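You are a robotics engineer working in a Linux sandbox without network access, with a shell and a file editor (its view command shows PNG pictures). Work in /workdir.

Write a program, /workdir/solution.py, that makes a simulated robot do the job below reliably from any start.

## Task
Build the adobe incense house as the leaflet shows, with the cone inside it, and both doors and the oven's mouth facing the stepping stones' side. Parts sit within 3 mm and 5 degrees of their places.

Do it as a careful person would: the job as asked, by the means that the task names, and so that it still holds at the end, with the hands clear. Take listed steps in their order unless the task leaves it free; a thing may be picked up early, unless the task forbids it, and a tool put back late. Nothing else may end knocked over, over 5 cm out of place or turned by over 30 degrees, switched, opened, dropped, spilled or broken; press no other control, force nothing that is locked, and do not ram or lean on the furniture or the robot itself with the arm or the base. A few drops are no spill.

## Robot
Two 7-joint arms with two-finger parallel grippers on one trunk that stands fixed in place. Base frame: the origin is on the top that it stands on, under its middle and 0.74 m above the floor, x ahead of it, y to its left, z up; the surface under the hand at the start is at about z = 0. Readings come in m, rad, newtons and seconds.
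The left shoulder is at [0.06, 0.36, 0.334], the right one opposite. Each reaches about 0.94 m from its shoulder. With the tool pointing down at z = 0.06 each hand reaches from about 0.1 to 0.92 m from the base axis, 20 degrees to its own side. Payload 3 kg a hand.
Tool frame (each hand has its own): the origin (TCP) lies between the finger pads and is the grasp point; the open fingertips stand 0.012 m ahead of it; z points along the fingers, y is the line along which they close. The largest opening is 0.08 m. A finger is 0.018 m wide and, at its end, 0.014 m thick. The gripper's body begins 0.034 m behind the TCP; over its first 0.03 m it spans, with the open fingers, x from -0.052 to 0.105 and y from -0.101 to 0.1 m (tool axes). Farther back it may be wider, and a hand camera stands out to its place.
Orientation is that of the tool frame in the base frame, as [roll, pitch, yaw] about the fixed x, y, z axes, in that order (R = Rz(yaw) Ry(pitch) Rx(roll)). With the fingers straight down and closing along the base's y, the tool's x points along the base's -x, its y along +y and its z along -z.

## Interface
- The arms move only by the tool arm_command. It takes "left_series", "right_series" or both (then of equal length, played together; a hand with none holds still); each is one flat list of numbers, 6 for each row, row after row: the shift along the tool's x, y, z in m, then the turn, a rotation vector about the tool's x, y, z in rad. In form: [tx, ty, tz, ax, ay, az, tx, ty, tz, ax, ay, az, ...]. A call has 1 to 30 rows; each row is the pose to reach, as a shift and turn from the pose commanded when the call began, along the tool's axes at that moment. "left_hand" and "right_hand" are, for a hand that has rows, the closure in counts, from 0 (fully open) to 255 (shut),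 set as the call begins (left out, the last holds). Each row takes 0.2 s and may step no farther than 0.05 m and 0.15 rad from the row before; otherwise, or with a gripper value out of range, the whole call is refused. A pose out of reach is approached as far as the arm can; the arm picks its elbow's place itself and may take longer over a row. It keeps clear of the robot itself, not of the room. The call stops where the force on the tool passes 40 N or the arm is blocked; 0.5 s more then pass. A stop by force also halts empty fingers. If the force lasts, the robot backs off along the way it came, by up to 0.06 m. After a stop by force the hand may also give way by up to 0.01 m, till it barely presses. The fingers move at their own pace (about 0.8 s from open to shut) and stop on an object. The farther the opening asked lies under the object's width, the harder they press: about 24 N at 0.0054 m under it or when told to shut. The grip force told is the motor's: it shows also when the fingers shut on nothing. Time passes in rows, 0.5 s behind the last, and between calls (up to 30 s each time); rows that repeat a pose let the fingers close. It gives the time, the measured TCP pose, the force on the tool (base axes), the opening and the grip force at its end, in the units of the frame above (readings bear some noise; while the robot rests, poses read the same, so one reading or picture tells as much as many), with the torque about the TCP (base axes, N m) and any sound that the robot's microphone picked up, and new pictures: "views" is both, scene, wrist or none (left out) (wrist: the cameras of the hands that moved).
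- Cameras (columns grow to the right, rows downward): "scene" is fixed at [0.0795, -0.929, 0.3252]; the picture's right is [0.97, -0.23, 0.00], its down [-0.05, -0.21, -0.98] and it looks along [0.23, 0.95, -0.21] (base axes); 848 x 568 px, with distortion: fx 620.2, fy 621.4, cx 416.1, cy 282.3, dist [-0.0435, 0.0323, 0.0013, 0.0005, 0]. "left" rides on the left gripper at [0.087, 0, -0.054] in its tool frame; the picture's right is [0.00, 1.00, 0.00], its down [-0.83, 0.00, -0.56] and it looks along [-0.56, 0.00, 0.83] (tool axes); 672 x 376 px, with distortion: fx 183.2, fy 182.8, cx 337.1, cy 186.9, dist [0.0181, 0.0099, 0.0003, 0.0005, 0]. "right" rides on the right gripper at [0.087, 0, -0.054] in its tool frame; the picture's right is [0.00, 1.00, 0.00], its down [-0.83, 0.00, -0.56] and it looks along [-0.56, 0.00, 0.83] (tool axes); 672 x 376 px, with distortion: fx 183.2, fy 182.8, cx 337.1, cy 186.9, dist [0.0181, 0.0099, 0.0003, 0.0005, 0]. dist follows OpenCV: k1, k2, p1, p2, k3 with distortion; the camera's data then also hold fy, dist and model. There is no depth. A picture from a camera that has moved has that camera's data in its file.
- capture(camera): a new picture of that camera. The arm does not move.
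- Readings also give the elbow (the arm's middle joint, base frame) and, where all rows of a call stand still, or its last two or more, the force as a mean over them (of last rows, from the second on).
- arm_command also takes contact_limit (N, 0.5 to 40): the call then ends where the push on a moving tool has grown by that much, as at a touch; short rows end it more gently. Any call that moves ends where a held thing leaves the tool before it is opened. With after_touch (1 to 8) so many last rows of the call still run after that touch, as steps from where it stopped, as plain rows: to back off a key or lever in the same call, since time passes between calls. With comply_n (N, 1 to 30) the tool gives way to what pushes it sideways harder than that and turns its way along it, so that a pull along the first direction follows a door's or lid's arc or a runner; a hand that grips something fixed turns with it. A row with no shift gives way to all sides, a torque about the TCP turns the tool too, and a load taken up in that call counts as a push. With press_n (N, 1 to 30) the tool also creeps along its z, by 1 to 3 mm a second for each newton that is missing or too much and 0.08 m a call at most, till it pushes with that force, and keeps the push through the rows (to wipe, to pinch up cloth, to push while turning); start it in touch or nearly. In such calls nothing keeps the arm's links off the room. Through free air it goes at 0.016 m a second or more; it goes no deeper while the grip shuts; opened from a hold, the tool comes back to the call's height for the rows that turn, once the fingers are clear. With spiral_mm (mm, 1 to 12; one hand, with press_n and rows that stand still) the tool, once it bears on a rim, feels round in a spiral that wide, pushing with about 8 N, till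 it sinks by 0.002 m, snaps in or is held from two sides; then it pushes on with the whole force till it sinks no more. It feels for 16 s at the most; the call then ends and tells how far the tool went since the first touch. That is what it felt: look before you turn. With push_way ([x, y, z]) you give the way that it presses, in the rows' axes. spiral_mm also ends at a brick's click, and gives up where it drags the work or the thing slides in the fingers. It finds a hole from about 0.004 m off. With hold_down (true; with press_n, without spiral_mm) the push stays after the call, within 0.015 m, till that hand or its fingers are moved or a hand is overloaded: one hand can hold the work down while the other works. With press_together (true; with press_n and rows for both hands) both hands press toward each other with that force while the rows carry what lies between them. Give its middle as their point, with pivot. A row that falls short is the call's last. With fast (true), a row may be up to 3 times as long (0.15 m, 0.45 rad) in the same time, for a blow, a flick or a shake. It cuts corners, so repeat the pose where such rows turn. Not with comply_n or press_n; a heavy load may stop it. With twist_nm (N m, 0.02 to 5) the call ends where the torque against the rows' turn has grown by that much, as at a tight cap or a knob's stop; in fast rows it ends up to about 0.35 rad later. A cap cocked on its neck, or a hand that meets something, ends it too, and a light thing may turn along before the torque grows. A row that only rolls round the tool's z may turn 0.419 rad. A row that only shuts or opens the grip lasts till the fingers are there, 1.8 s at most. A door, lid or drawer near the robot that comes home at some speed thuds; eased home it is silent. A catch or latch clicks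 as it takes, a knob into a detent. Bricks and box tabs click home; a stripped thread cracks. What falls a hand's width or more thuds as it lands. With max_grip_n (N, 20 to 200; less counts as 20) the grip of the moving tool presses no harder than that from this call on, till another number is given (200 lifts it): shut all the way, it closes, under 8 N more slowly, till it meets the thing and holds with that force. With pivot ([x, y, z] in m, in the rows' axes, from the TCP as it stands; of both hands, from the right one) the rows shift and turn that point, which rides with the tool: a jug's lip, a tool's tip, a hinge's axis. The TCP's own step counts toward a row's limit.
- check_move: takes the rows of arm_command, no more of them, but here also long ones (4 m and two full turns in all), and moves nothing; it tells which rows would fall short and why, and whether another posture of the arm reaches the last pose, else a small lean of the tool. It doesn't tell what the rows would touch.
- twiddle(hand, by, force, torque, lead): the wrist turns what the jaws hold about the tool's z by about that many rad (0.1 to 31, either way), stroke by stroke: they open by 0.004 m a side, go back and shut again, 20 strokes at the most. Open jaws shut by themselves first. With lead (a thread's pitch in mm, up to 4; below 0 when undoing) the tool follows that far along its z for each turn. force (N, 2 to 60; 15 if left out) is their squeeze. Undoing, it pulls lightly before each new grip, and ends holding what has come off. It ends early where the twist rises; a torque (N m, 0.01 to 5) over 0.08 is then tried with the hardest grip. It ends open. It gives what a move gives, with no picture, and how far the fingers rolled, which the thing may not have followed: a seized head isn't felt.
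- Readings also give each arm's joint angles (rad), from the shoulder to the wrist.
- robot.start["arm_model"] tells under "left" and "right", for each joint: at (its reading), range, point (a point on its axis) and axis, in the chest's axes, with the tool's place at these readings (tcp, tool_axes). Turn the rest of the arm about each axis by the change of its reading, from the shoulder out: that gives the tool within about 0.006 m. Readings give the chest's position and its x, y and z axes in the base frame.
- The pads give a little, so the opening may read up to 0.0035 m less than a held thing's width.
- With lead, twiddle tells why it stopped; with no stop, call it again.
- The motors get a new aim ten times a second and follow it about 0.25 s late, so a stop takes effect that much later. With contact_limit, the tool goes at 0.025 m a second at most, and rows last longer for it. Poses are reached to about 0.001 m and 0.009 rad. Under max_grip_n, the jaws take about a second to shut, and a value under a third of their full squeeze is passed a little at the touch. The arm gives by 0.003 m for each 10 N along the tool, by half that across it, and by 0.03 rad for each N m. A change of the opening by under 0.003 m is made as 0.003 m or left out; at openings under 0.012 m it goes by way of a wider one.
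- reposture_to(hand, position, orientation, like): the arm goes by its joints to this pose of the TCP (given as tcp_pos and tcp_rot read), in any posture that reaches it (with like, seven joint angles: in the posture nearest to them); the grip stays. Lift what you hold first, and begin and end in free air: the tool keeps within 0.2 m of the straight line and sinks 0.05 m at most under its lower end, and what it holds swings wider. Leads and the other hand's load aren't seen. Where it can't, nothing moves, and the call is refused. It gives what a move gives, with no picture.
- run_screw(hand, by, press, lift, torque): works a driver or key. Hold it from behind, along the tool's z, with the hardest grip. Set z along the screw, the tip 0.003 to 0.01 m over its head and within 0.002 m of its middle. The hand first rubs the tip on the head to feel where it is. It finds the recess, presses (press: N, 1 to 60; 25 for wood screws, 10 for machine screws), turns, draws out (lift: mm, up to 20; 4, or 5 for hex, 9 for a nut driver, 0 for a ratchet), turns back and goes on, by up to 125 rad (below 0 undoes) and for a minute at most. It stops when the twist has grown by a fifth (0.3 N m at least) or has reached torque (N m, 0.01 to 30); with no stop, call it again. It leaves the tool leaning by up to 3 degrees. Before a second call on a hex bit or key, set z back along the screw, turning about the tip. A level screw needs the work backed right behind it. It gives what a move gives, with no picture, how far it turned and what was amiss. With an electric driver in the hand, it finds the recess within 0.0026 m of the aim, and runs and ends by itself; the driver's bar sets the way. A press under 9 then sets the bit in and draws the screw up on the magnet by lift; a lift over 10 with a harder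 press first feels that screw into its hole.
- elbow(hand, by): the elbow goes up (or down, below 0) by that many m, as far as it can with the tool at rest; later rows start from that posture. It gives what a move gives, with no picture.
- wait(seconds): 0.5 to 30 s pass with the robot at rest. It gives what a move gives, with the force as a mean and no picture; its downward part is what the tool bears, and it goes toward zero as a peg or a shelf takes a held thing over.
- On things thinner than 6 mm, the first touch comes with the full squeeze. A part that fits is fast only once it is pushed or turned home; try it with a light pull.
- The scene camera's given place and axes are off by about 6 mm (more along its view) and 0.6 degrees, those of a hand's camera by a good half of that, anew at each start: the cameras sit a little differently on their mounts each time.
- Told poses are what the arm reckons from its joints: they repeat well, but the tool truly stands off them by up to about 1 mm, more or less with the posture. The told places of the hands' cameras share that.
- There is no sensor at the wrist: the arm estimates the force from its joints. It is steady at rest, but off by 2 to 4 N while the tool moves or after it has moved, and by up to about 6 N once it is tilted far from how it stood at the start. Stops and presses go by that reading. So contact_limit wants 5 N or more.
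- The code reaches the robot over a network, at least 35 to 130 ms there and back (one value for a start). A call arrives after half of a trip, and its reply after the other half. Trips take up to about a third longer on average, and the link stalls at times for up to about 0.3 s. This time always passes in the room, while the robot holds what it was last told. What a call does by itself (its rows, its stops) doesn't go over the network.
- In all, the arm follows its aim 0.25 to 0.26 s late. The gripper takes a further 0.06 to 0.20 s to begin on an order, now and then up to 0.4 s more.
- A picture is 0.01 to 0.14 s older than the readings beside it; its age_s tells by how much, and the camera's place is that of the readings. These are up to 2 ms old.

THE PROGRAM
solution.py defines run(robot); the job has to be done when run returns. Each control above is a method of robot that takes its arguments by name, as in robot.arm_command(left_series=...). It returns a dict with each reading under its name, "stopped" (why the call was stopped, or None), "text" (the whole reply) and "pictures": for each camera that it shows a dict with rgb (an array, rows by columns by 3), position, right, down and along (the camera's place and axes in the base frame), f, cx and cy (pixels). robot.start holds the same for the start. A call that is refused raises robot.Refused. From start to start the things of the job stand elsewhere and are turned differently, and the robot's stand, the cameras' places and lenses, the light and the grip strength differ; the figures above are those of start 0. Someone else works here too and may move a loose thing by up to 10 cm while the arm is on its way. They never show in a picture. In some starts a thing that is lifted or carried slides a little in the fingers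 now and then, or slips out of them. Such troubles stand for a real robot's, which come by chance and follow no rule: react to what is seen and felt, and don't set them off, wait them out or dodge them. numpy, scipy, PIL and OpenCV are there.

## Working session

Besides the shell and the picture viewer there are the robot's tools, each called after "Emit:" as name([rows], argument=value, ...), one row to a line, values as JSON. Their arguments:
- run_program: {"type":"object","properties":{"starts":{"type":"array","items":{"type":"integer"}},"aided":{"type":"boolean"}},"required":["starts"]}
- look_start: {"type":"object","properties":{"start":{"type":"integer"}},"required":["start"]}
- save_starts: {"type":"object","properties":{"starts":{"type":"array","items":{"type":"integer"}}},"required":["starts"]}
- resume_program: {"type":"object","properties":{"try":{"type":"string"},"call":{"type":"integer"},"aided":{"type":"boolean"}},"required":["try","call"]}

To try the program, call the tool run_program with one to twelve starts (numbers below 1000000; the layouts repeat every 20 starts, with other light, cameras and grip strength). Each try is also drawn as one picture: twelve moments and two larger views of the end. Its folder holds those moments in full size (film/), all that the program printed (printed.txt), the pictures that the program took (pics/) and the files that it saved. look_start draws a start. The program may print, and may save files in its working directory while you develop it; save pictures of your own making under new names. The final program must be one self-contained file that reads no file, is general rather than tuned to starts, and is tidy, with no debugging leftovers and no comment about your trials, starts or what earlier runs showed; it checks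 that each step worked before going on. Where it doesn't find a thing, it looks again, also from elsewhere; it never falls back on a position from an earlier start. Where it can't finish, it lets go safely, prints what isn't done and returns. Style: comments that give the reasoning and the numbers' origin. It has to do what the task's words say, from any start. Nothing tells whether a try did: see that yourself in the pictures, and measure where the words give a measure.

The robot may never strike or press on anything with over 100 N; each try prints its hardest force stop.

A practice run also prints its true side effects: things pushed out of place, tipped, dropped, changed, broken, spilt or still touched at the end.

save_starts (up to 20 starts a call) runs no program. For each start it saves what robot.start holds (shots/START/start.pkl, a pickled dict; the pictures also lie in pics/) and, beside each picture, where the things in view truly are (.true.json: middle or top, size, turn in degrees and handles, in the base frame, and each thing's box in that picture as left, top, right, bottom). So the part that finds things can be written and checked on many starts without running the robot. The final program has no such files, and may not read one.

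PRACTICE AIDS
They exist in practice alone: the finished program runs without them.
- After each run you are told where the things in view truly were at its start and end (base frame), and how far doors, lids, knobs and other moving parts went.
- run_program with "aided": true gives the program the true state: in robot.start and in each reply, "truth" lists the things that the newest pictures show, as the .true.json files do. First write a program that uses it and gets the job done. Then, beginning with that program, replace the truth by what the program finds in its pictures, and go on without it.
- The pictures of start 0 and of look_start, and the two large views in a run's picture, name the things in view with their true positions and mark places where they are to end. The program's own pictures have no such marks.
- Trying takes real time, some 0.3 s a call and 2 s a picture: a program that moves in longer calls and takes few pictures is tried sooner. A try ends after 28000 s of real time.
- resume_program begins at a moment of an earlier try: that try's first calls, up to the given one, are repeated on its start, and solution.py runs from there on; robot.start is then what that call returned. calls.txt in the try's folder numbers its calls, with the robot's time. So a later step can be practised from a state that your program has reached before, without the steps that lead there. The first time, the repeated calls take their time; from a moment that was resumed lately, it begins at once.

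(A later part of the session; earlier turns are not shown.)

```bash
cd /workdir; cat src/i_job.py; cat dev/hook.py
```

```text
# ----------------------------------------------------------------------------
# The job
# ----------------------------------------------------------------------------

# Stances (x, y, z, heading, pitch; m and degrees) from which the left hand's camera covers its half of
# the work area, mirrored for the right. The second round sees it from other sides.
SURVEYS = [[(0.42, 0.47, 0.27, 0, -15), (0.45, 0.28, 0.27, 0, -25), (0.45, 0.09, 0.27, 0, -25),
            (0.27, 0.06, 0.2, 0, -30), (0.29, 0.2, 0.2, -20, -30), (0.36, 0.33, 0.2, -80, -10)],
           [(0.38, 0.42, 0.22, 40, -15), (0.36, 0.22, 0.22, 60, -15), (0.36, 0.02, 0.2, -30, -25),
            (0.3, 0.0, 0.2, -160, -5), (0.34, 0.2, 0.2, -140, -5), (0.38, 0.4, 0.22, -120, -5)]]
# A hand camera's mount is off by some millimetres and about half a degree.
MOUNT_SPREAD = np.r_[[5 * MM] * 3, [0.5 * DEG] * 3]
# Tries at a seat: twice where it is seen, then a play's width aside (mm along and across the hand's heading).
NUDGES = [(0, 0), (0, 0), (-0.8, 0), (0.8, 0), (0, 0.8), (0, -0.8), (-1.6, 0), (1.6, 0)]


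def lifted(matrix, height):
    return pose((0, 0, height)) @ matrix


class Load:
    """A part in a hand.

    Its pose there is known best from where it stood. The hand's camera cannot tell distance
    to better than a millimetre, so its pictures serve only to follow a change."""

    def __init__(self, part, arm, grasp, at, view, others):
        self.part, self.arm, self.grasp = part, arm, grasp
        self.origin = part.at, part.base
        self.at = self.seen = at  # In the tool's frame: where it is, and where pictures make it seem to be.
        self.trusted = True
        # It swivels about the middle of what the pads cover.
        pad = np.mgrid[-9:10, :1, -6:11].reshape(3, -1).T * MM
        covered = part.shape.contains(apply(inverse(at), pad + (0, grasp.width / 2 - 1.5 * MM, 0)))
        self.pinch = pose(pad[covered].mean(0) if covered.any() else (0, 0, 0))
        self.seen, support = self.fitted(view, others, 3 * MM)
        print("     held", f"{support:.2f}", show(self.seen @ inverse(self.at)))  # DEV
        if support < 0.5:
            raise Trouble(f"the {part.name} does not lie in the hand as it should")

    def stance_for(self, goal):
        return stance_of(goal @ inverse(self.at), self.arm.stance[3])

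    def fitted(self, view, others, play, drop=0.0, swivel=0.0):
        """The pose in the tool's frame that fits the view, from a start that much lower and turned, and its support."""
        frame = view.tool @ self.pinch @ pose((0, 0, drop), (0, swivel, 0))
        trial = self.part.moved(frame @ inverse(self.pinch) @ self.seen)
        freedom = Freedom([trial], frame, (play, 0.3 * MM, play), np.array([0.4, 6, 0.4]) * DEG)
        fit([view], [freedom], others)
        return inverse(view.tool) @ trial.at, freedom.support

    def track(self, view, others):
        """Follow the part if it has swivelled or slid; gives the change, in the tool's frame."""
        swivelled, _ = self.fitted(view, others, 0)
        slid, support = self.fitted(view, others, 3 * MM)
        for drop, swivel in itertools.product((0, 5 * MM, 10 * MM), (0, -15 * DEG, 15 * DEG)):
            if support < 0.8:
                slid, support = max((slid, support), self.fitted(view, others, 3 * MM, drop, swivel), key=lambda both: both[1])
        points = visible_outline(view, self.part.moved(view.tool @ slid), others)[0]
        if support < 0.5 or not len(points):
            self.trusted = False
            raise Trouble(f"the {self.part.name} does not lie in the hand as it should")
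        pixels = np.array([view.project(apply(view.tool @ at, points)) for at in (self.seen, swivelled, slid)])
        by_swivel, by_slide = np.sqrt((np.diff(pixels, axis=0) ** 2).sum(2).mean(1))
        # A change of background moves an outline by up to a pixel.
        seen = slid if by_slide > 1.3 else swivelled if by_swivel > 1 else self.seen
        change = seen @ inverse(self.seen)
        print(f"     track #{view.number} {len(points)} {support:.2f} px {by_swivel:.1f} {by_slide:.1f}", show(slid @ inverse(self.seen)), "" if seen is self.seen else "MOVED " + show(change))  # DEV
        self.at, self.seen = change @ self.at, seen
        self.part.at = view.tool @ self.at
        return change


class Builder:
    def __init__(self, robot):
        self.arms = [Arm(robot, hand) for hand in SIDE]
        self.world = World()
        self.load = None
        self.lean = 0.0  # Of the line along which a hand has come down.

    # ---- Getting an overview

    def park_at_start(self):
        """Up and away from the leaflets, then aside; the arm that is already farther aside goes first."""
        for arm in sorted(self.arms, key=lambda arm: -arm.side * arm.stance[1]):
            up = raised(arm.stance, arm.home[2])
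            arm.go(up, stance(0.45, *up[1:]), arm.home)
            arm.settle_home()

    def load_of(self, arm):
        return self.load if self.load and self.load.arm is arm else None

    def find_way(self, arm, end, onward=()):
        """A route that is clear of all things and that the arm can follow, and go on from; or None."""
        load = self.load_of(arm)
        obstacles = Obstacles(self.world.apart_from([load.part] if load else []))
        routes = obstacles.routes(arm.stance, end, arm.opening, load and load.part.moved(load.at))
        return next((way for way in itertools.islice(routes, 4) if arm.can_follow(way + list(onward))), None)

    def go_home(self, arm):
        way = self.find_way(arm, arm.home)
        if not way:
            # From above the leaflets the joints can take their own way.
            way = [raised(arm.stance, 0.14), in_corridor(raised(arm.stance, 0.2), 0.36)]
            way.append(raised(way[-1], arm.home[2]))
        arm.go(*way)
        arm.settle_home()

    def sweep(self, arm, stops):
        views = []
        for x, y, z, heading, pitch in stops:
            arm.go(stance(x, y * arm.side, z, heading * arm.side * DEG, pitch * DEG))
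            views.append(arm.look())
        return views

    def calibrate(self, arm, views):
        """Find the plinth, and by three close views of it the camera's true mount; gives those views."""
        _, rough = propose([Overview(view) for view in views], [make("plinth", np.eye(4))], [],
                           WORK_AREA, np.arange(0, 360, 6) * DEG, 1)[0]

        def solve(some_views, at):
            freedom = Freedom([make("plinth", at)], at, (15 * MM, 15 * MM, 0.15 * MM), (0.15 * DEG, 0.15 * DEG, 6 * DEG))
            fit(some_views, [freedom], reaches=(12, 8, 6, 4, 3, 2, 2), mount_spread=MOUNT_SPREAD)
            return freedom.support, freedom.things[0].at, arm.mount.error

        guesses = []
        for at in (rough, rough @ flat_pose(0, 0, np.pi)):
            arm.mount.error = np.eye(4)
            guesses.append(solve(nearest_views(views, [make("plinth", at)], [], 4) or views, at))
        support, at, arm.mount.error = max(guesses, key=lambda guess: guess[0])
        if support < 0.75:
            return None
        # Over the plinth's middle the hand is clear of all else, if the plinth is well away from the leaflets.
        x, y = np.clip(at[0, 3], 0.19, 0.32), at[1, 3] * arm.side
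        arm.go(stance(x, at[1, 3], 0.18, 40 * DEG * arm.side))
        close = self.sweep(arm, [(x, y, 0.1, heading, 0) for heading in (40, -50, -140)])
        arm.go(raised(arm.stance, 0.2))
        support = solve(close, at)[0]
        print("  calibrated", arm.hand, f"{support:.2f}", show(arm.mount.error))  # DEV
        return close if support > 0.85 else None

    def first_survey(self):
        views = []
        for arm in self.arms:
            for attempt in range(4):
                own = self.sweep(arm, SURVEYS[attempt // 2])
                close = self.calibrate(arm, own)
                arm.go(stance(0.42, 0.3 * arm.side, 0.3), arm.home)
                arm.settle_home()
                if close:
                    views += own + close
                    break
            else:
                raise Trouble("the plinth was not found")
        self.world.update(views)

    def survey(self, kind):
        """Look over the whole table again, from a second side too if the plinth or this kind of part is missing."""
        for stops in SURVEYS:
            views = []
            for arm in self.arms:
                if not self.load or arm is not self.load.arm:
                    views += self.sweep(arm, stops)
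                    self.go_home(arm)
            self.world.update(views, self.load and self.load.part)
            if self.world.plinth.found and (self.load or self.world.loose(kind)):
                return

    def learn_heading(self, part):
        """Look at the part from the side where its front should be, till that is certain; tells whether it is."""
        # The oven's mouth is its only mark, and has to be seen from close by to be measured.
        sure = part.heading_known or (self.world.judge_heading(part) and part.name != "oven")
        sides = []
        while not sure:
            front = yaw_of(part.at) - np.pi / 2
            untried = [side for side in front + np.array([0, 120, -120, 60, -60, 180]) * DEG
                       if all(abs(wrap(side - other)) > 35 * DEG for other in sides)]
            if not untried:
                return False
            sides.append(untried[0])
            plan = plan_look(self.arms, part, untried[0], self.world)
            if plan:
                arm, way = plan
                arm.grip(FULL_OPENING)
                arm.go(*way[:-1])
                view = arm.look()
                self.world.measure([view], part, False)
                self.world.check_surroundings(view, part)
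                if arm.feel(way[-1], 5 * MM):
                    raise Trouble(f"the hand met something beside the {part.name}")
                part.views.append(arm.look())
                self.world.measure(part.views[-1:], part, False)
                sure = self.world.judge_heading(part)
                if sure and part.name == "oven":
                    toward_eye = apply(inverse(part.at), part.views[-1].eye)
                    sure = abs(np.arctan2(toward_eye[0], -toward_eye[1])) < 65 * DEG
                    self.world.measure(part.views[-1:], part)
                arm.go(way[-2])
                self.go_home(arm)
        part.heading_known = True
        return True

    # ---- Taking a part

    def blockers(self, parts):
        """The loose parts without any one of which a hand could get at one of these, nearest first."""
        world = self.world
        others = [other for kind in HOLDS for other in world.loose(kind) if other not in parts]
        pairs = [(np.linalg.norm(other.centre - part.centre), part, other) for part in parts for other in others]
        for distance, part, other in sorted(pairs, key=lambda pair: pair[0]):
            if distance < 0.2:
                options = [len(pick_options(self.arms, part, Obstacles(world.apart_from(gone)))) for gone in ([part], [part, other])]
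                if options[1] > options[0]:
                    yield other

    def fetch(self, seat):
        """Take a part for the seat; failing a hold that serves there, take it, or what hems it in, to set it aside."""
        world = self.world
        parts = world.loose(seat.kind)
        if not parts or not world.plinth.found:
            raise Trouble(f"the {seat.kind if world.plinth.found else 'plinth'} was not found")
        plan = all(map(self.learn_heading, parts)) and plan_transfer(self.arms, parts, world.goals(seat), world)
        for choice in itertools.chain([parts], ([other] for other in self.blockers(parts))):
            plan = plan or plan_transfer(self.arms, choice, world.free_spots(choice[0]), world)
            if plan:
                return self.take(*plan)
        raise Trouble(f"no arm can take the {seat.kind} where it stands")

    def take(self, part, arm, grasp, way):
        def target():
            return stance_of(part.at @ grasp.tool, arm.stance[3])

        world, with_heading = self.world, part.name not in SEEM_ROUND
        arm.grip(grasp.wide)
        arm.go(*way)
        view = arm.look()
        world.measure([view], part, with_heading)
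        world.check_surroundings(view, part)
        hover, lift = grasp.hover(target()), target() + part.lift * RISE
        if not arm.can_follow([hover, target(), lift, grasp.hover(lift)]):
            raise Trouble(f"the {part.name} is out of the {arm.hand} arm's reach")
        self.lean = grasp.lean
        arm.go(hover)
        if arm.feel(target(), 5 * MM):
            raise Trouble(f"the hand met something on its way down to the {part.name}")
        world.measure([view, arm.look()], part, with_heading)
        arm.trim(target())
        # Closing centres the part between the pads; the rest of the offset stays. The shadow at a part's
        # foot makes it seem 0.3 mm farther from the camera than it is.
        off = (inverse(arm.tool) @ part.at @ grasp.tool)[:3, 3] * (1, 0, 1) + (0.3 * MM, 0, 0)
        arm.grip(0)
        print("   grip", part.name, arm.opening, arm.reply[arm.hand + "_grip_force"], arm.reply[arm.hand + "_wrist_force"])  # DEV
        # The pads give by up to 3.5 mm.
        if not -4.5 * MM < arm.opening - grasp.width < 2 * MM:
            raise Trouble(f"the fingers closed to {arm.opening / MM:.1f} mm on the {part.name}")
        self.load = Load(part, arm, grasp, pose(off) @ inverse(grasp.tool), arm.look(), world.apart_from([part]))
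        part.base, part.views = None, []
        arm.go(arm.stance + part.lift * RISE, step=4 * MM)
        arm.go(grasp.hover(arm.stance), step=20 * MM)
        self.lean = 0.0

    # ---- Setting a part down

    def carry(self, goals):
        """Bring the load over the easiest of some goals; gives that goal's number, or None if none is in reach."""
        load, arm = self.load, self.load.arm
        placing = Placing(goals, Obstacles(self.world.apart_from([load.part])))
        options = list(placing.options(arm, inverse(load.at), load.grasp.loose))
        attempts = Attempts([cost + abs(place[3] - arm.stance[3]) / np.pi for cost, _, place in options], 12)
        for attempt in attempts:
            _, number, place = options[attempt]
            way = self.find_way(arm, over_place(load, place, self.world), [place])
            if way:
                arm.go(*way)
                return number
            attempts.shun([arm] * len(options), [option[2] for option in options])
        return None

    def line_up(self, seat=None):
        """Measure how the load lies in the hand, and where its seat is; gives the view and the load's change."""
        load, world = self.load, self.world
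        view = load.arm.look()
        change = load.track(view, world.apart_from([load.part]))
        if seat:
            world.measure_house(view)
            # Lower down, the load may be pushing the guides aside.
            if load.part.at[2, 3] > world.goal(seat)[2, 3] + seat.depth:
                world.measure_guides(view, seat)
        return view, change

    def bring_over(self, seat):
        """Carry the load over its seat; gives the turn with which it goes in, or None if it cannot be set in from this hold."""
        for _ in range(3):
            number = self.carry(self.world.goals(seat))
            if number is None:
                break
            if np.allclose(self.line_up(seat)[1], np.eye(4)):
                return seat.turns[number]
        return None

    def seat_load(self, seat, turn):
        """Lower the load into its seat, and where it catches on the rim, raise it and try a little aside."""
        load, arm, world = self.load, self.load.arm, self.world

        def over_seat(height):
            aside = apply(flat_pose(0, 0, arm.stance[3]), (*nudge, 0)) * MM + world.plinth.at[:3, 1] * give_way
            return load.stance_for(pose(aside + (0, 0, height)) @ world.goal(seat) @ turn)

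        # A short wall goes down between the long ones, which topple if they are pushed 2 mm at the foot.
        # Higher up they only lean, so it stops twice to see that, and gives way.
        between_walls = seat.kind == "short wall"
        stops, nudges = ([30 * MM, 10 * MM], NUDGES[1:6]) if between_walls else ([], NUDGES[1:])
        nudge, give_way, upright, caught = NUDGES[0], 0.0, None, False
        height = seat.depth + 4 * MM
        arm.go(raised(over_seat(height), arm.stance[2]))
        if arm.feel(over_seat(height), 5 * MM):
            raise Trouble(f"the {seat.name} met something above its place")
        while nudges or not caught:
            view, change = self.line_up(seat)
            if caught:
                # The rim has tipped up the side that caught on it, if the part has swivelled at all.
                side = np.sign(change[0, 2]) * (abs(change[0, 2]) > 1.5 * DEG)
                nudge = nudges.pop(np.argmin([rank - 4 * side * along for rank, (along, _) in enumerate(nudges)]))
            if between_walls:
                spread = world.wall_spread(view)
                upright = spread if upright is None else upright
                lean = spread - upright
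                print("     lean", lean * 1000)  # DEV
                if lean.max() > 1 * MM:
                    give_way += (1, -1)[lean.argmax()] * (lean.max() * (height + 2 * MM) / (60 * MM) + 0.4 * MM)
            arm.trim(over_seat(height))
            aim = next((stop for stop in stops if stop < height - 5 * MM), -1.5 * MM)
            arm.feel(over_seat(aim), 2.5 * MM if aim > 0 else 1 * MM)
            left = arm.stance[2] - over_seat(0)[2]
            print(f"   lowered {seat.name}: {left / MM:.1f} mm left", nudge, f"{give_way / MM:.1f}")  # DEV
            if left < 1.5 * MM:
                return
            caught = left > aim + 3 * MM
            height = left + 3 * MM if caught else aim
            if caught:
                arm.go(over_seat(height), step=2 * MM)
        load.trusted = False
        raise Trouble(f"the {seat.name} does not go in")

    def let_go(self, at, base, lift):
        """Open the fingers, which lets the part settle to the pose `at`, and rise."""
        load, arm, part = self.load, self.load.arm, self.load.part
        part.at, part.level, part.base, part.lift = at, at[2, 3], base, lift
        arm.grip(load.grasp.loose)
        self.load = None
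        arm.go(arm.stance + 40 * MM * RISE, step=5 * MM)

    def set_aside(self):
        """Stand the load on open table, to be taken anew."""
        load, arm, part, world = self.load, self.load.arm, self.load.part, self.world
        goals = world.free_spots(part)
        number = self.carry(goals)
        if number is None:
            raise Trouble(f"there is no free spot for the {part.name}")
        goal = goals[number][1]
        if not world.is_bare([self.line_up()[0]], part, goal):
            raise Trouble(f"something is on the spot meant for the {part.name}")
        arm.feel(load.stance_for(lifted(goal, 8 * MM)), 5 * MM)
        self.line_up()
        arm.feel(load.stance_for(lifted(goal, -2 * MM)), 1 * MM)
        if arm.stance[2] - load.stance_for(goal)[2] > 3 * MM:
            raise Trouble(f"the {part.name} met something above the table")
        held = arm.tool @ load.at
        self.let_go(flat_pose(*held[:2, 3], yaw_of(held)), None, FREE_LIFT)
        part.heading_known &= part.name != "oven"
        part.views = [arm.look()]
        world.measure(part.views, part, part.name not in SEEM_ROUND)
        self.go_home(arm)

    def check_seat(self, view, seat, part, strict):
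        """Take the part as seated if the view shows it so; otherwise it stays loose, to be set in anew."""
        world = self.world
        world.measure_house(view, part)
        spin = 0 if part.name in SEEM_ROUND else 2
        freedom = Freedom([part], part.at @ pose(part.shape.centre), (2 * MM, 2 * MM, 0.3 * MM), np.array([1, 1, spin]) * DEG)
        fit([view], [freedom], world.apart_from([part]))
        record("seated", view, world, [freedom])  # DEV
        distance, angle = world.misfit(seat, part)
        print(f"   seated {seat.name}: {distance / MM:.1f} mm {angle / DEG:.1f} deg", show(inverse(world.plinth.at @ seat.at) @ part.at))  # DEV
        if freedom.support < 0.5:
            part.in_doubt = True
            raise Trouble(f"the {seat.name} is not seen in its place")
        # The task allows 3 mm and 5 degrees; the first tries leave a margin for the measurement's error.
        if distance < (2.3 if strict else 3) * MM and angle < (3.5 if strict else 5) * DEG:
            world.seated[seat.name] = part
        else:
            print(f"The {seat.name} sits {distance / MM:.1f} mm and {angle / DEG:.0f} degrees off; setting it in anew.")

    # ---- The leaflet's steps

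    def advance(self, seat, strict):
        """Take a part and set it in the seat, or else aside."""
        if not self.load:
            self.fetch(seat)
        load, arm, part = self.load, self.load.arm, self.load.part
        ready = part.name == seat.kind and part.heading_known and load.trusted
        turn = self.bring_over(seat) if ready else None
        if turn is None:
            return self.set_aside()
        self.seat_load(seat, turn)
        held = arm.tool @ load.at
        self.let_go(flat_pose(*held[:2, 3], yaw_of(held), self.world.goal(seat)[2, 3]), self.world.plinth, seat.depth + 5 * MM)
        self.check_seat(arm.look(), seat, part, strict)
        self.go_home(arm)

    def withdraw(self, arm):
        """Back out of wherever the hand is and go home, with the load if it is still there."""
        load = self.load_of(arm)
        if load and arm.opening < load.grasp.width - 4.5 * MM:
            print(f"The {load.part.name} has slipped out of the fingers.")
            load.part.at, load.part.base = load.origin
            load.part.in_doubt, self.load, load = True, None, None
        if np.linalg.norm(arm.stance[:3] - arm.home[:3]) > 0.02:
            arm.setbacks.append(arm.stance)
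            if not load and arm.reply[arm.hand + "_grip_force"] > 5:
                arm.grip(min(arm.opening + 8 * MM, FULL_OPENING))
            if arm.stance[2] < 0.17:
                low = arm.stance + FREE_LIFT * RISE
                arm.go(low, raised(low, max(0.11, low[2] + 0.02), self.lean), step=8 * MM)
            self.lean = 0.0
            self.go_home(arm)

    def open_seats(self):
        return [seat for seat in SEATS if seat.name not in self.world.seated]

    def build(self):
        self.park_at_start()
        self.first_survey()
        tries, troubled = dict.fromkeys(SEATS, 0), False
        while self.open_seats() and tries[self.open_seats()[0]] < 7:
            tries[self.open_seats()[0]] += 1
            print("==", self.open_seats()[0].name, max(arm.reply["time_s"] for arm in self.arms))  # DEV
            try:
                if troubled:
                    for arm in self.arms:
                        self.withdraw(arm)
                    self.survey(self.open_seats()[0].kind)
                seat, troubled = self.open_seats()[0], False
                self.advance(seat, tries[seat] < 3)
            except Trouble as trouble:
                print(f"Looking again: {trouble}.")
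                troubled = True

    def leave(self):
        """Put down what is still held, and take the hands away."""
        for _ in range(4):
            try:
                for arm in self.arms:
                    self.withdraw(arm)
                if self.load:
                    self.set_aside()
                return
            except Trouble as trouble:
                print(f"While clearing away: {trouble}.")


def run(robot):
    builder = Builder(robot)
    try:
        builder.build()
    except Trouble as trouble:
        print(f"Giving up: {trouble}.")
    builder.leave()
    missing = [seat.name for seat in builder.open_seats()]
    print("Not done: " + ", ".join(missing) + "." if missing else "The house is built.")


# ---------------- development only
import pickle, time, traceback, builtins, re
np.set_printoptions(precision=1, suppress=True, linewidth=200, floatmode="fixed", sign=" ")
RECORDS = []
def show(a):
    a = np.asarray(a)
    v = np.r_[a[:3, 3] * 1000, Rotation.from_matrix(a[:3, :3]).as_rotvec() / DEG] if a.ndim == 2 else np.r_[a[:3] * 1000, a[3:] / DEG]
    return "[" + " ".join(f"{x:.1f}" for x in v) + "]"
def show_check(hand, rows, reply):
    t = reply[hand + " hand would fall short"]; m = re.search(r"\(row (\d+): ([^;]*); ([^;]*)", t)
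    print("   check:", hand, f"{m.group(1)}/{len(rows)}", show(rows[int(m.group(1)) - 1]), m.group(2), m.group(3)) if m else print("   check:", t)
def record(tag, view, world, freedoms):
    print("    ", tag, f"#{view.number}" if view is not None else "", *[f"| {f.things[0].name} {f.seen:.0f} {f.support:.2f} {show(f.total)}" for f in freedoms])
    if view is not None:
        RECORDS.append((tag, view.number, [(i.name, i.at.copy(), None if i.base is None else i.base.name) for i in world.items if i.found], [[i.name for i in f.things] for f in freedoms]))
LOG = []
def print(*a):
    LOG.append(" ".join(str(x) for x in a))
VIEWS = []
_view_init = View.__init__
def _init(self, reply, hand, mount):
    _view_init(self, reply, hand, mount)
    self.number = len(VIEWS)
    r = dict(reply); p = dict(r["pictures"][hand]); p["rgb"] = cv2.imencode(".png", p["rgb"])[1]; r["pictures"] = {hand: p}
    VIEWS.append((hand, r))
View.__init__ = _init
_Builder_init = Builder.__init__
def _binit(self, robot):
    _Builder_init(self, robot); globals()["B"] = self
Builder.__init__ = _binit
CALLS = []
class Spy:
    def __init__(self, robot): self._r = robot
    def __getattr__(self, name):
        f = getattr(self._r, name)
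        if name in ("start", "Refused"): return f
        def g(**k):
            r = f(**k); CALLS.append((name, len(LOG), k, {a: b for a, b in r.items() if a != "pictures"}))
            if r.get("stopped") or any("sound" in a or "heard" in a for a in r): print("      call", len(CALLS), name, r.get("stopped"), [(a, r[a]) for a in r if "sound" in a or "heard" in a])
            return r
        return g
_run = run
def run(robot):
    t0 = time.time()
    try:
        _run(Spy(robot))
    except Exception:
        print("CRASH " + traceback.format_exc())
    finally:
        pickle.dump((VIEWS, RECORDS, {a.hand: (a.mount.told, a.mount.error) for a in B.arms}), open("rec.pkl", "wb"))
        pickle.dump(CALLS, open("calls.pkl", "wb"))
        open("log.txt", "w").write("\n".join(LOG) + "\n")
        builtins.print("real", round(time.time() - t0), "cpu", round(time.process_time()), "seated", len(B.world.seated), "troubles", [l[15:] for l in LOG if l.startswith("Looking again")][:6], [l[:80] for l in LOG if l.startswith(("Not done", "CRASH"))])
```

Emit:
run_program(starts=[40,42,53,59,49,50], aided=true)

```text
start 40: the program ran to its end; ended at 1471 s after 939 calls; force stops 0; side effects: none; picture: runs/020_start40/film.png
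truly, at the start (base frame, m): clay yard plinth middle [0.269, -0.019, 0.007], turned -92.0 degrees; door wall middle [0.305, 0.186, 0.042], turned -81.0 degrees; plain wall middle [0.348, 0.193, 0.042], turned -81.0 degrees; short wall middle [0.385, 0.236, 0.042], turned -81.0 degrees; short wall middle [0.397, 0.165, 0.042], turned -81.0 degrees; roof beam middle [0.235, -0.244, 0.019], turned 3.0 degrees; roof beam middle [0.237, -0.282, 0.019], turned 3.0 degrees; roof beam middle [0.239, -0.32, 0.019], turned 3.0 degrees; flat roof middle [0.502, -0.318, 0.011], turned -152.0 degrees; upper room middle [0.136, -0.136, 0.016], turned 35.0 degrees; chimney pot middle [0.131, 0.103, 0.013], turned 37.0 degrees; incense holder middle [0.186, 0.329, 0.008], turned -169.0 degrees; incense cone middle [0.479, 0.198, 0.016], turned 120.0 degrees; dome oven middle [0.392, -0.131, 0.02], turned -114.0 degrees; clay cactus middle [0.411, 0.053, 0.034], turned 150.0 degrees; adobe house leaflet middle [0.581, -0.042, 0.133], turned -87.0 degrees
truly, at the end (base frame, m): clay yard plinth middle [0.269, -0.019, 0.007], turned -92.0 degrees; door wall middle [0.25, 0.017, 0.041], turned -92.0 degrees; plain wall middle [0.317, 0.015, 0.041], turned -91.0 degrees; short wall middle [0.282, -0.035, 0.041], turned -2.0 degrees; short wall middle [0.285, 0.068, 0.041], turned -2.0 degrees; roof beam middle [0.286, 0.042, 0.059], turned -1.0 degrees; roof beam middle [0.283, -0.01, 0.059], turned -3.0 degrees; roof beam middle [0.284, 0.015, 0.059], turned -2.0 degrees; flat roof middle [0.502, -0.318, 0.011], turned -152.0 degrees; upper room middle [0.136, -0.136, 0.016], turned 35.0 degrees; chimney pot middle [0.131, 0.103, 0.013], turned 37.0 degrees; incense holder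 middle [0.284, 0.016, 0.015], turned 170.0 degrees; dome oven middle [0.392, -0.131, 0.02], turned -114.0 degrees; clay cactus middle [0.411, 0.053, 0.034], turned 150.0 degrees; extruder leaflet middle [0.584, -0.675, 0.133], turned -90.0 degrees; candle middle [0.297, 0.711, 0.04], turned -90.0 degrees
real 1971 cpu 195 seated 9 troubles ['the incense holder does not go in.', 'the right arm stopped: stopped in row 21 (right hand): the arm was blocked (hand on something outside); the commanded pose is now the measured one.', 'no arm can take the roof where it stands.', 'no arm can take the roof where it stands.', 'no arm can take the roof where it stands.', 'no arm can take the roof where it stands.'] ['Not done: flat roof, upper room, chimney pot, dome oven, cactus.']

start 42: the program ran to its end; ended at 1338 s after 808 calls; force stops 0; side effects: none; picture: runs/020_start42/film.png
truly, at the start (base frame, m): clay yard plinth middle [0.21, -0.13, 0.007], turned -92.0 degrees; door wall middle [0.276, 0.073, 0.042], turned -91.0 degrees; plain wall middle [0.32, 0.073, 0.042], turned -91.0 degrees; short wall middle [0.365, 0.109, 0.042], turned -91.0 degrees; short wall middle [0.364, 0.037, 0.042], turned -91.0 degrees; roof beam middle [0.249, -0.302, 0.019], turned -32.0 degrees; roof beam middle [0.228, -0.334, 0.019], turned -32.0 degrees; roof beam middle [0.208, -0.366, 0.019], turned -32.0 degrees; flat roof middle [0.359, -0.305, 0.011], turned -98.0 degrees; upper room middle [0.377, -0.07, 0.016], turned -6.0 degrees; chimney pot middle [0.356, -0.396, 0.013], turned 63.0 degrees; incense holder middle [0.174, 0.099, 0.008], turned -76.0 degrees; incense cone middle [0.11, -0.113, 0.016], turned 104.0 degrees; dome oven middle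 [0.073, -0.242, 0.02], turned 69.0 degrees; clay cactus middle [0.057, -0.13, 0.034], turned 120.0 degrees; adobe house leaflet middle [0.526, -0.23, 0.133], turned -87.0 degrees
truly, at the end (base frame, m): clay yard plinth middle [0.21, -0.13, 0.007], turned -92.0 degrees; door wall middle [0.192, -0.094, 0.041], turned -92.0 degrees; plain wall middle [0.288, -0.096, 0.016], turned -92.0 degrees; short wall middle [0.44, 0.32, 0.033], turned -62.0 degrees; short wall middle [0.226, -0.044, 0.041], turned -2.0 degrees; roof beam middle [0.249, -0.302, 0.019], turned -32.0 degrees; roof beam middle [0.228, -0.334, 0.019], turned -32.0 degrees; roof beam middle [0.208, -0.366, 0.019], turned -32.0 degrees; flat roof middle [0.359, -0.305, 0.011], turned -98.0 degrees; upper room middle [0.377, -0.07, 0.016], turned -6.0 degrees; chimney pot middle [0.356, -0.396, 0.013], turned 63.0 degrees; incense holder middle [0.224, -0.094, 0.015], turned -137.0 degrees; incense cone middle [0.224, -0.094, 0.031], turned 105.0 degrees; dome oven middle [0.073, -0.242, 0.02], turned 69.0 degrees; clay cactus middle [0.057, -0.13, 0.034], turned 120.0 degrees; extruder leaflet middle [0.534, -0.775, 0.133], turned -90.0 degrees
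real 1722 cpu 206 seated 4 troubles ['the plinth is not where it was seen.', 'the plain wall is no longer in its place.', 'the plain wall was not found.', 'the plain wall was not found.', 'the plain wall was not found.', 'the plain wall was not found.'] ['Not done: plain wall, right wall, left beam, right beam, middle beam, flat roof,']

start 53: the program ran to its end; ended at 1410 s after 822 calls; force stops 0; side effects: none; picture: runs/020_start53/film.png
truly, at the start (base frame, m): clay yard plinth middle [0.28, -0.084, 0.007], turned -91.0 degrees; door wall middle [0.39, 0.098, 0.042], turned -90.0 degrees; plain wall middle [0.434, 0.098, 0.042], turned -90.0 degrees; short wall middle [0.478, 0.134, 0.042], turned -90.0 degrees; short wall middle [0.478, 0.062, 0.042], turned -90.0 degrees; roof beam middle [0.278, -0.23, 0.019], turned 1.0 degrees; roof beam middle [0.279, -0.268, 0.019], turned 1.0 degrees; roof beam middle [0.279, -0.306, 0.019], turned 1.0 degrees; flat roof middle [0.445, -0.4, 0.011], turned -3.0 degrees; upper room middle [0.478, -0.038, 0.016], turned 74.0 degrees; incense holder middle [0.371, 0.266, 0.008], turned 155.0 degrees; incense cone middle [0.315, 0.198, 0.016], turned 70.0 degrees; dome oven middle [0.432, -0.168, 0.02], turned 45.0 degrees; clay cactus middle [0.484, -0.311, 0.034], turned 73.0 degrees; adobe house leaflet middle [0.622, -0.075, 0.133], turned -90.0 degrees; extruder barrel middle [0.435, -0.47, 0.05], turned -90.0 degrees
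truly, at the end (base frame, m): clay yard plinth middle [0.28, -0.086, 0.007], turned -91.0 degrees; door wall middle [0.262, -0.05, 0.041], turned -91.0 degrees; plain wall middle [0.328, -0.051, 0.041], turned -91.0 degrees; short wall middle [0.294, -0.101, 0.041], turned 179.0 degrees; short wall middle [0.296, 0.001, 0.041], turned -1.0 degrees; roof beam middle [0.295, -0.024, 0.059], turned -1.0 degrees; roof beam middle [0.294, -0.077, 0.059], turned -1.0 degrees; roof beam middle [0.295, -0.051, 0.059], turned -1.0 degrees; flat roof middle [0.294, -0.05, 0.074], turned -91.0 degrees; upper room middle [0.294, -0.032, 0.087], turned -91.0 degrees; chimney pot middle [0.297, -0.077, 0.084], turned 49.0 degrees; dome oven middle [0.249, -0.152, 0.027], turned -91.0 degrees; clay cactus middle [0.313, -0.154, 0.041], turned -92.0 degrees; extruder leaflet middle [0.634, -0.725, 0.133], turned -90.0 degrees; candle middle [0.347, 0.661, 0.04], turned -90.0 degrees; coil die middle [0.424, -0.56, 0.023], turned -90.0 degrees
real 1817 cpu 176 seated 14 troubles ['the dome oven does not go in.'] []

start 59: the program ran to its end; ended at 1636 s after 985 calls; force stops 0; side effects: none; picture: runs/020_start59/film.png
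truly, at the start (base frame, m): clay yard plinth middle [0.295, 0.02, 0.007], turned -90.0 degrees; door wall middle [0.334, 0.286, 0.042], turned -88.0 degrees; plain wall middle [0.378, 0.288, 0.042], turned -88.0 degrees; short wall middle [0.42, 0.325, 0.042], turned -88.0 degrees; short wall middle [0.423, 0.254, 0.042], turned -88.0 degrees; roof beam middle [0.189, -0.182, 0.019], turned 21.0 degrees; roof beam middle [0.203, -0.217, 0.019], turned 21.0 degrees; roof beam middle [0.216, -0.253, 0.019], turned 21.0 degrees; flat roof middle [0.43, -0.099, 0.011], turned -23.0 degrees; upper room middle [0.552, 0.253, 0.016], turned 74.0 degrees; chimney pot middle [0.404, 0.045, 0.013], turned -23.0 degrees; dome oven middle [0.397, -0.213, 0.02], turned 131.0 degrees; clay cactus middle [0.456, 0.06, 0.034], turned 128.0 degrees; adobe house leaflet middle [0.6, -0.013, 0.133], turned -89.0 degrees; slotted drying block middle [0.378, 0.288, 0.008], turned -88.0 degrees; extruder barrel middle [0.435, -0.37, 0.05], turned -90.0 degrees
truly, at the end (base frame, m): clay yard plinth middle [0.295, 0.02, 0.007], turned -90.0 degrees; door wall middle [0.276, 0.055, 0.041], turned -90.0 degrees; plain wall middle [0.342, 0.055, 0.041], turned -90.0 degrees; short wall middle [0.309, 0.005, 0.041], turned -180.0 degrees; short wall middle [0.308, 0.107, 0.041], turned 0.0 degrees; roof beam middle [0.309, 0.055, 0.059], turned 0.0 degrees; roof beam middle [0.31, 0.029, 0.059], turned 0.0 degrees; roof beam middle [0.31, 0.082, 0.059], turned 0.0 degrees; flat roof middle [0.31, 0.056, 0.075], turned -90.0 degrees; upper room middle [0.56, 0.217, 0.018], turned 9.0 degrees; chimney pot middle [0.404, 0.045, 0.013], turned -23.0 degrees; dome oven middle [0.397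, -0.213, 0.02], turned 131.0 degrees; clay cactus middle [0.456, 0.06, 0.034], turned 128.0 degrees; extruder leaflet middle [0.634, -0.625, 0.133], turned -90.0 degrees; screw block middle [0.46, -0.795, 0.018], turned -90.0 degrees; drilled painting block middle [0.275, 0.735, 0.009], turned -90.0 degrees
real 2026 cpu 246 seated 10 troubles ['the room was not found.', 'the left arm stopped: stopped in row 4 (left hand): the held thing left the tool; the commanded pose is now the measured one.', 'the room was not found.', 'the room was not found.', 'the room was not found.', 'the room was not found.'] ['Not done: upper room, chimney pot, dome oven, cactus.']

start 49: the program ran to its end; ended at 1814 s after 1028 calls; force stops 0; side effects: none; picture: runs/020_start49/film.png
truly, at the start (base frame, m): clay yard plinth middle [0.263, -0.086, 0.007], turned -70.0 degrees; door wall middle [0.385, 0.151, 0.042], turned -69.0 degrees; plain wall middle [0.426, 0.166, 0.042], turned -69.0 degrees; short wall middle [0.455, 0.216, 0.042], turned -69.0 degrees; short wall middle [0.48, 0.148, 0.042], turned -69.0 degrees; roof beam middle [0.301, -0.249, 0.019], turned -4.0 degrees; roof beam middle [0.299, -0.287, 0.019], turned -4.0 degrees; roof beam middle [0.296, -0.325, 0.019], turned -4.0 degrees; flat roof middle [0.434, -0.166, 0.011], turned 149.0 degrees; upper room middle [0.282, 0.214, 0.016], turned -48.0 degrees; chimney pot middle [0.31, 0.135, 0.013], turned 35.0 degrees; incense holder middle [0.41, -0.075, 0.008], turned -61.0 degrees; incense cone middle [0.46, -0.023, 0.016], turned -139.0 degrees; dome oven middle [0.324, -0.386, 0.02], turned -170.0 degrees; clay cactus middle [0.438, -0.274, 0.034], turned 38.0 degrees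; adobe house leaflet middle [0.633, -0.091, 0.133], turned -92.0 degrees
truly, at the end (base frame, m): clay yard plinth middle [0.263, -0.086, 0.007], turned -70.0 degrees; door wall middle [0.233, -0.06, 0.041], turned -70.0 degrees; plain wall middle [0.295, -0.036, 0.041], turned -70.0 degrees; short wall middle [0.282, -0.095, 0.041], turned -159.0 degrees; short wall middle [0.246, 0.0, 0.041], turned -159.0 degrees; roof beam middle [0.256, -0.022, 0.059], turned 20.0 degrees; roof beam middle [0.264, -0.048, 0.059], turned 21.0 degrees; roof beam middle [0.273, -0.073, 0.059], turned 21.0 degrees; flat roof middle [0.263, -0.048, 0.074], turned -70.0 degrees; upper room middle [0.257, -0.031, 0.087], turned -71.0 degrees; chimney pot middle [0.276, -0.072, 0.084], turned 29.0 degrees; dome oven middle [0.257, -0.158, 0.027], turned -69.0 degrees; clay cactus middle [0.318, -0.138, 0.041], turned -70.0 degrees; extruder leaflet middle [0.634, -0.725, 0.133], turned -90.0 degrees; candle middle [0.347, 0.609, 0.04], turned -90.0 degrees; coil die middle [0.424, -0.56, 0.023], turned -90.0 degrees
real 2457 cpu 236 seated 14 troubles ['the holder is not where it was seen.', 'the oven met something above the table.', 'the oven met something above the table.', 'the oven met something above the table.', 'the oven met something above the table.', 'the oven met something above the table.'] []

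start 50: the program ran to its end; ended at 1161 s after 724 calls; force stops 0; side effects: none; picture: runs/020_start50/film.png
truly, at the start (base frame, m): clay yard plinth middle [0.195, 0.017, 0.007], turned -72.0 degrees; door wall middle [0.335, 0.276, 0.042], turned -93.0 degrees; plain wall middle [0.379, 0.273, 0.042], turned -93.0 degrees; short wall middle [0.425, 0.307, 0.042], turned -93.0 degrees; short wall middle [0.421, 0.235, 0.042], turned -93.0 degrees; roof beam middle [0.338, -0.153, 0.019], turned -7.0 degrees; roof beam middle [0.333, -0.19, 0.019], turned -7.0 degrees; roof beam middle [0.329, -0.228, 0.019], turned -7.0 degrees; flat roof middle [0.448, -0.251, 0.011], turned 6.0 degrees; upper room middle [0.459, -0.139, 0.016], turned -16.0 degrees; chimney pot middle [0.233, 0.182, 0.013], turned 163.0 degrees; incense holder middle [0.488, 0.279, 0.008], turned 101.0 degrees; incense cone middle [0.381, 0.112, 0.016], turned -133.0 degrees; dome oven middle [0.384, -0.084, 0.02], turned 41.0 degrees; clay cactus middle [0.138, -0.158, 0.034], turned -71.0 degrees; extruder barrel middle [0.435, -0.37, 0.05], turned -90.0 degrees
truly, at the end (base frame, m): clay yard plinth middle [0.195, 0.017, 0.007], turned -72.0 degrees; door wall middle [0.166, 0.045, 0.041], turned -72.0 degrees; plain wall middle [0.403, 0.271, 0.029], turned -91.0 degrees; short wall middle [0.456, 0.305, 0.017], turned -93.0 degrees; short wall middle [0.454, 0.233, 0.016], turned -93.0 degrees; roof beam middle [0.338, -0.153, 0.019], turned -7.0 degrees; roof beam middle [0.333, -0.19, 0.019], turned -7.0 degrees; roof beam middle [0.329, -0.228, 0.019], turned -7.0 degrees; flat roof middle [0.448, -0.251, 0.011], turned 6.0 degrees; upper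 room middle [0.459, -0.139, 0.016], turned -16.0 degrees; chimney pot middle [0.233, 0.182, 0.013], turned 163.0 degrees; incense holder middle [0.197, 0.055, 0.015], turned 77.0 degrees; incense cone middle [0.198, 0.054, 0.031], turned -131.0 degrees; dome oven middle [0.384, -0.084, 0.02], turned 41.0 degrees; clay cactus middle [0.138, -0.158, 0.034], turned -71.0 degrees; candle middle [0.347, 0.709, 0.04], turned -90.0 degrees
real 1351 cpu 175 seated 3 troubles ['the right arm stopped: stopped in row 5 (right hand): the held thing left the tool; the commanded pose is now the measured one.', 'the plain wall was not found.', 'the plain wall was not found.', 'the plain wall was not found.', 'the plain wall was not found.', 'the plain wall was not found.'] ['Not done: plain wall, left wall, right wall, left beam, right beam, middle beam,']
```

```bash
cd /workdir; grep -n -v "^     trim\|^   check:" runs/020_start50/log.txt | cut -c1-220 | sed -n 1,140p
```

```text
1:     posture left [0.483, -0.258, -1.164, 2.101, -0.26, 1.154, -1.78]
2:     posture right [0.478, -0.258, -1.159, 2.103, -0.258, 1.152, -1.78]
3:  calibrated left 0.99 [1.3 -4.3 -3.8 -0.2 0.3 0.1]
4:     posture left [0.483, -0.257, -1.162, 2.1, -0.258, 1.155, -1.784]
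5:  calibrated right 1.00 [-0.3 -3.5 0.8 -0.3 -0.3 0.1]
6:     posture right [0.485, -0.258, -1.168, 2.1, -0.257, 1.155, -1.789]
7:  search leaflet 0.74 [545.9 21.9 -0.0 -0.0 0.0 -0.5]
8:  search leaflet 0.46 [539.9 -454.4 -0.1 0.0 0.0 0.4]
9:  search plinth 0.98 [194.4 16.5 0.2 -0.0 -0.0 -72.2]
10:  search rack 0.91 [378.4 272.7 0.4 -0.0 0.0 -93.2]
11:  search board 0.96 [333.1 -191.0 0.8 -0.0 -0.0 -7.0]
12:  search barrel 0.88 [434.7 -370.1 -0.0 0.0 -0.0 0.3]
13:  search roof 0.91 [447.5 -251.7 0.9 0.0 -0.0 5.8]
14:  search room 0.92 [459.0 -139.3 0.5 -0.0 -0.0 -17.2]
15:  search cactus 0.95 [138.3 -158.7 0.5 -0.0 0.0 -70.8]
16:  search oven 0.97 [384.0 -84.1 0.8 0.0 0.0 1.8]
17:  search holder 1.00 [487.8 278.7 0.3 -0.0 -0.0 -4.8]
18:  search chimney 0.85 [232.5 181.7 0.4 0.0 0.0 0.2]
19:  search cone 1.00 [381.5 112.7 0.5 0.0 -0.0 1.1]
20:== incense holder 127.0
21:  plan holder left cost 4.8 [487.8 278.7 22.5 -184.8 12.0 0.0] [196.8 55.0 29.4 -207.2 12.0 0.0] 5 5 0.18
22:     measure holder #18 | holder 56 1.00 [-0.5 0.4 -0.2 0.0 0.0 0.0]
23:     feel [-0.5 0.4 0.1 -0.1 -0.0 -0.3] False [-0.3, -2.4, 1.1] 0.0521
24:     measure holder #19 | holder 135 1.00 [0.3 -0.2 0.8 -0.0 0.0 0.0]
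26:   grip holder 0.03 21.1 [1.6, -1.4, 0.1]
27:     held 1.00 [-2.0 0.0 1.1 0.0 -1.6 -0.0]
28:     track #21 60 0.98 px 0.2 0.1 [-0.4 0.0 0.2 0.0 0.7 -0.0] 
29:     house #21 | plinth 462 0.94 [0.1 -0.2 0.1 -0.0 0.1 -0.1]
30:     feel [0.4 0.7 0.1 -0.3 0.0 -0.0] False [2.1, -1.7, 0.8] 0.03
31:     track #22 60 1.00 px 0.2 0.1 [-0.5 0.0 0.3 0.0 0.8 -0.0] 
32:     house #22 | plinth 429 0.95 [-0.1 0.0 0.1 -0.2 0.1 -0.1]
34:      call 98 arm_command stopped in row 14 (left hand): the force on the tool changed by as much as was asked; the commanded pose now lies on the row's line, as far along as the tool got []
35:     feel [-0.3 -0.5 1.5 0.3 0.2 0.3] True [0.8, -2.1, 0.9] 0.03
36:   lowered incense holder: -0.0 mm left (0, 0) 0.0
37:     house #23 | plinth 479 0.96 [0.1 0.3 -0.1 0.2 -0.2 0.1]
38:     seated #23 | holder 48 0.98 [0.2 0.3 -0.0 0.2 0.1 0.0]
39:   seated incense holder: 0.5 mm 0.3 deg [0.2 -0.4 0.1 0.2 0.2 45.3]
40:     posture left [0.489, -0.253, -1.171, 2.094, -0.251, 1.162, -1.792]
41:== incense cone 210.8
42:  plan cone right cost 1.3 [381.5 112.7 22.5 106.1 0.0 -0.0] [196.7 54.6 37.3 107.6 -0.0 0.0] 7 4 0.18
43:     measure cone #24 | cone 22 1.00 [-1.1 1.2 0.0 0.0 -0.0 0.0]
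44:     feel [-0.4 0.0 0.6 -0.1 -0.0 -0.0] False [0.8, -0.1, 0.9] 0.0348
45:     measure cone #25 | cone 67 0.97 [-0.5 1.1 0.4 0.0 -0.0 -0.0]
47:   grip cone 0.0141 20.6 [0.3, 0.5, -0.1]
48:     held 1.00 [-0.1 0.0 -0.2 -0.0 -1.3 0.0]
49:     track #27 26 1.00 px 0.2 0.2 [0.0 0.0 -0.1 -0.0 -0.1 -0.0] 
50:     house #27 | plinth 414 1.00 [-0.7 -0.1 0.3 -0.0 -0.1 0.2]
51:     guides  | holder 47 0.98 [0.0 0.0 0.0 0.0 0.0 -0.0]
52:     feel [-1.0 -0.1 -0.5 0.2 -0.0 -0.1] False [1.7, 0.4, -1.1] 0.0141
53:     track #28 26 1.00 px 0.1 0.1 [0.1 0.0 0.0 -0.0 -0.4 -0.0] 
54:     house #28 | plinth 426 0.97 [-0.0 0.0 -0.2 0.0 0.1 0.1]
55:     guides  | holder 28 1.00 [0.0 0.1 0.0 -0.0 0.0 0.0]
57:     feel [0.3 0.1 1.4 -0.2 0.0 -0.0] False [0.8, -0.5, 4.3] 0.0141
58:   lowered incense cone: -0.1 mm left (0, 0) 0.0
59:     house #29 | plinth 426 1.00 [0.1 -0.2 -0.0 0.0 -0.1 -0.0]
60:     seated #29 | cone 22 0.82 [0.4 -1.0 -0.0 0.1 -0.1 0.0]
61:   seated incense cone: 1.2 mm 0.2 deg [1.1 0.3 0.1 0.2 0.1 74.8]
62:     posture right [0.496, -0.253, -1.178, 2.096, -0.255, 1.159, -1.787]
63:== door wall 273.2
64:  heading door wall 8 [334.5 275.1 9.4 -0.0 0.0 -93.3]
65:  look plan door wall right cost 6.8 [299.6 277.1 86.0 -3.3 0.0 0.0]
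66:     measure door wall #30 | door wall 186 0.91 [-0.7 0.8 0.6 0.0 -0.0 0.0]
67:     feel [0.1 -0.7 -0.3 -0.0 0.1 0.3] False [-0.7, -1.3, 1.1] 0.0792
68:     measure door wall #31 | door wall 183 0.95 [-0.0 0.4 0.7 -0.0 -0.0 0.0]
69:  heading door wall 465 [334.6 275.6 10.2 0.0 -0.0 -93.1]
70:     posture right [0.485, -0.251, -1.164, 2.096, -0.258, 1.159, -1.785]
71:  plan door wall right cost 1.4 [334.6 275.6 59.2 86.9 0.0 -0.0] [164.9 45.4 57.2 107.9 -0.1 -0.0] 8 4 0.18
72:     measure door wall #32 | door wall 166 0.96 [-1.6 -0.2 -0.2 -0.0 -0.0 -0.1]
73:     feel [-0.1 0.4 -0.0 -0.0 -0.2 -0.1] False [1.3, -0.2, 1.2] 0.0222
74:     measure door wall #33 | door wall 306 0.92 [0.7 0.2 0.9 0.0 -0.0 0.1]
76:   grip door wall 0.0099 21.0 [0.4, 0.2, 0.1]
77:     held 0.96 [-0.1 -0.0 -0.2 -0.0 0.5 0.2]
78:     track #35 137 0.99 px 0.4 0.1 [-0.1 -0.0 0.1 0.1 -0.2 0.0] 
79:     house #35 | plinth 336 0.99 [0.2 0.3 -0.0 0.0 -0.1 -0.0]
80:     feel [0.2 0.3 0.2 -0.0 -0.2 0.1] False [0.8, 1.7, -1.3] 0.0099
81:     track #36 136 1.00 px 0.6 0.2 [0.2 0.0 -0.2 -0.0 -0.4 -0.0] 
82:     house #36 | plinth 378 0.99 [-0.1 -0.1 0.3 -0.0 0.1 -0.0]
84:     feel [0.5 -0.1 0.9 0.5 -0.1 -0.0] False [0.0, 3.4, -0.6] 0.0099
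85:   lowered door wall: -0.6 mm left (0, 0) 0.0
86:     house #37 | plinth 365 0.99 [0.2 0.2 0.0 0.0 -0.0 0.1]
87:     seated #37 | door wall 149 0.95 [0.0 0.1 -0.1 0.1 -0.4 -0.2]
88:   seated door wall: 0.5 mm 0.3 deg [0.4 0.5 -0.1 0.1 -0.2 0.2]
89:     posture right [0.475, -0.25, -1.155, 2.1, -0.257, 1.155, -1.789]
90:== plain wall 353.6
91:  plan plain wall right cost 1.7 [378.4 272.7 58.4 86.8 0.0 0.0] [228.1 65.5 57.6 107.9 -0.1 -0.0] 8 4 0.18
92:     measure plain wall #38 | plain wall 148 0.95 [-1.7 -0.1 -0.1 0.0 -0.0 -0.0]
93:     feel [0.3 -0.5 0.2 0.0 -0.0 0.2] False [-0.7, -0.8, 0.2] 0.0219
94:     measure plain wall #39 | plain wall 288 0.95 [0.1 -0.1 0.4 0.0 -0.0 0.1]
96:   grip plain wall 0.0099 21.3 [-0.7, -0.6, 0.3]
97:     held 0.94 [-0.4 -0.0 -0.1 -0.0 0.5 0.0]
98:      call 214 arm_command stopped in row 5 (right hand): the held thing left the tool; the commanded pose is now the measured one []
99:Looking again: the right arm stopped: stopped in row 5 (right hand): the held thing left the tool; the commanded pose is now the measured one.
100:== plain wall 375.6
101:The plain wall has slipped out of the fingers.
102:     posture right [0.494, -0.255, -1.173, 2.096, -0.26, 1.159, -1.787]
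103:     posture left [0.496, -0.26, -1.176, 2.098, -0.26, 1.159, -1.784]
104:     posture right [0.483, -0.255, -1.166, 2.096, -0.251, 1.161, -1.789]
105:  not where it was: rack
106:  search rack 0.44 [378.3 272.7 1.1 -0.0 0.0 -93.3]
107:     posture left [0.492, -0.257, -1.173, 2.096, -0.255, 1.157, -1.791]
108:     posture right [0.49, -0.255, -1.171, 2.096, -0.257, 1.159, -1.785]
109:  search rack 0.38 [380.9 273.0 0.9 -0.0 0.0 -92.9]
110:Looking again: the plain wall was not found.
111:== plain wall 510.2
112:     posture left [0.501, -0.26, -1.18, 2.096, -0.264, 1.161, -1.78]
113:     posture right [0.496, -0.257, -1.176, 2.096, -0.26, 1.162, -1.787]
114:  search rack 0.42 [378.7 272.9 1.0 -0.0 0.0 -93.2]
115:     posture left [0.483, -0.258, -1.166, 2.1, -0.26, 1.154, -1.782]
116:     posture right [0.494, -0.255, -1.176, 2.096, -0.257, 1.161, -1.784]
117:  search rack 0.34 [381.9 273.1 0.9 -0.0 0.0 -93.1]
118:Looking again: the plain wall was not found.
119:== plain wall 639.8
120:     posture left [0.497, -0.262, -1.175, 2.098, -0.267, 1.159, -1.778]
121:     posture right [0.489, -0.26, -1.169, 2.098, -0.26, 1.159, -1.785]
122:  search rack 0.42 [378.5 273.1 0.8 -0.0 0.0 -93.3]
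123:     posture left [0.487, -0.257, -1.169, 2.098, -0.255, 1.155, -1.789]
124:     posture right [0.489, -0.257, -1.169, 2.096, -0.258, 1.159, -1.785]
125:  search rack 0.34 [381.8 272.8 0.8 -0.0 0.0 -93.2]
126:Looking again: the plain wall was not found.
127:== plain wall 769.8
128:     posture left [0.494, -0.265, -1.173, 2.101, -0.267, 1.155, -1.782]
129:     posture right [0.492, -0.255, -1.175, 2.096, -0.255, 1.159, -1.789]
130:  search rack 0.44 [378.4 272.7 0.9 -0.0 0.0 -93.3]
131:     posture left [0.482, -0.257, -1.166, 2.1, -0.255, 1.155, -1.787]
132:     posture right [0.49, -0.255, -1.171, 2.096, -0.258, 1.159, -1.785]
133:  search rack 0.35 [382.0 272.9 0.8 -0.0 -0.0 -93.2]
134:Looking again: the plain wall was not found.
135:== plain wall 899.9
136:     posture left [0.496, -0.255, -1.178, 2.094, -0.255, 1.161, -1.789]
137:     posture right [0.501, -0.258, -1.18, 2.094, -0.262, 1.164, -1.778]
138:  search rack 0.43 [378.7 273.0 1.0 -0.0 0.0 -93.3]
139:     posture left [0.492, -0.253, -1.173, 2.094, -0.255, 1.162, -1.791]
140:     posture right [0.487, -0.257, -1.166, 2.098, -0.264, 1.157, -1.782]
141:  search rack 0.37 [382.3 272.9 0.8 -0.0 0.0 -93.1]
142:Looking again: the plain wall was not found.
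143:== plain wall 1027.9
144:     posture left [0.49, -0.253, -1.171, 2.098, -0.255, 1.157, -1.787]
145:     posture right [0.506, -0.255, -1.183, 2.091, -0.26, 1.166, -1.784]
146:  search rack 0.44 [378.5 272.8 0.9 -0.0 0.0 -93.3]
147:     posture left [0.482, -0.258, -1.162, 2.1, -0.255, 1.155, -1.785]
```

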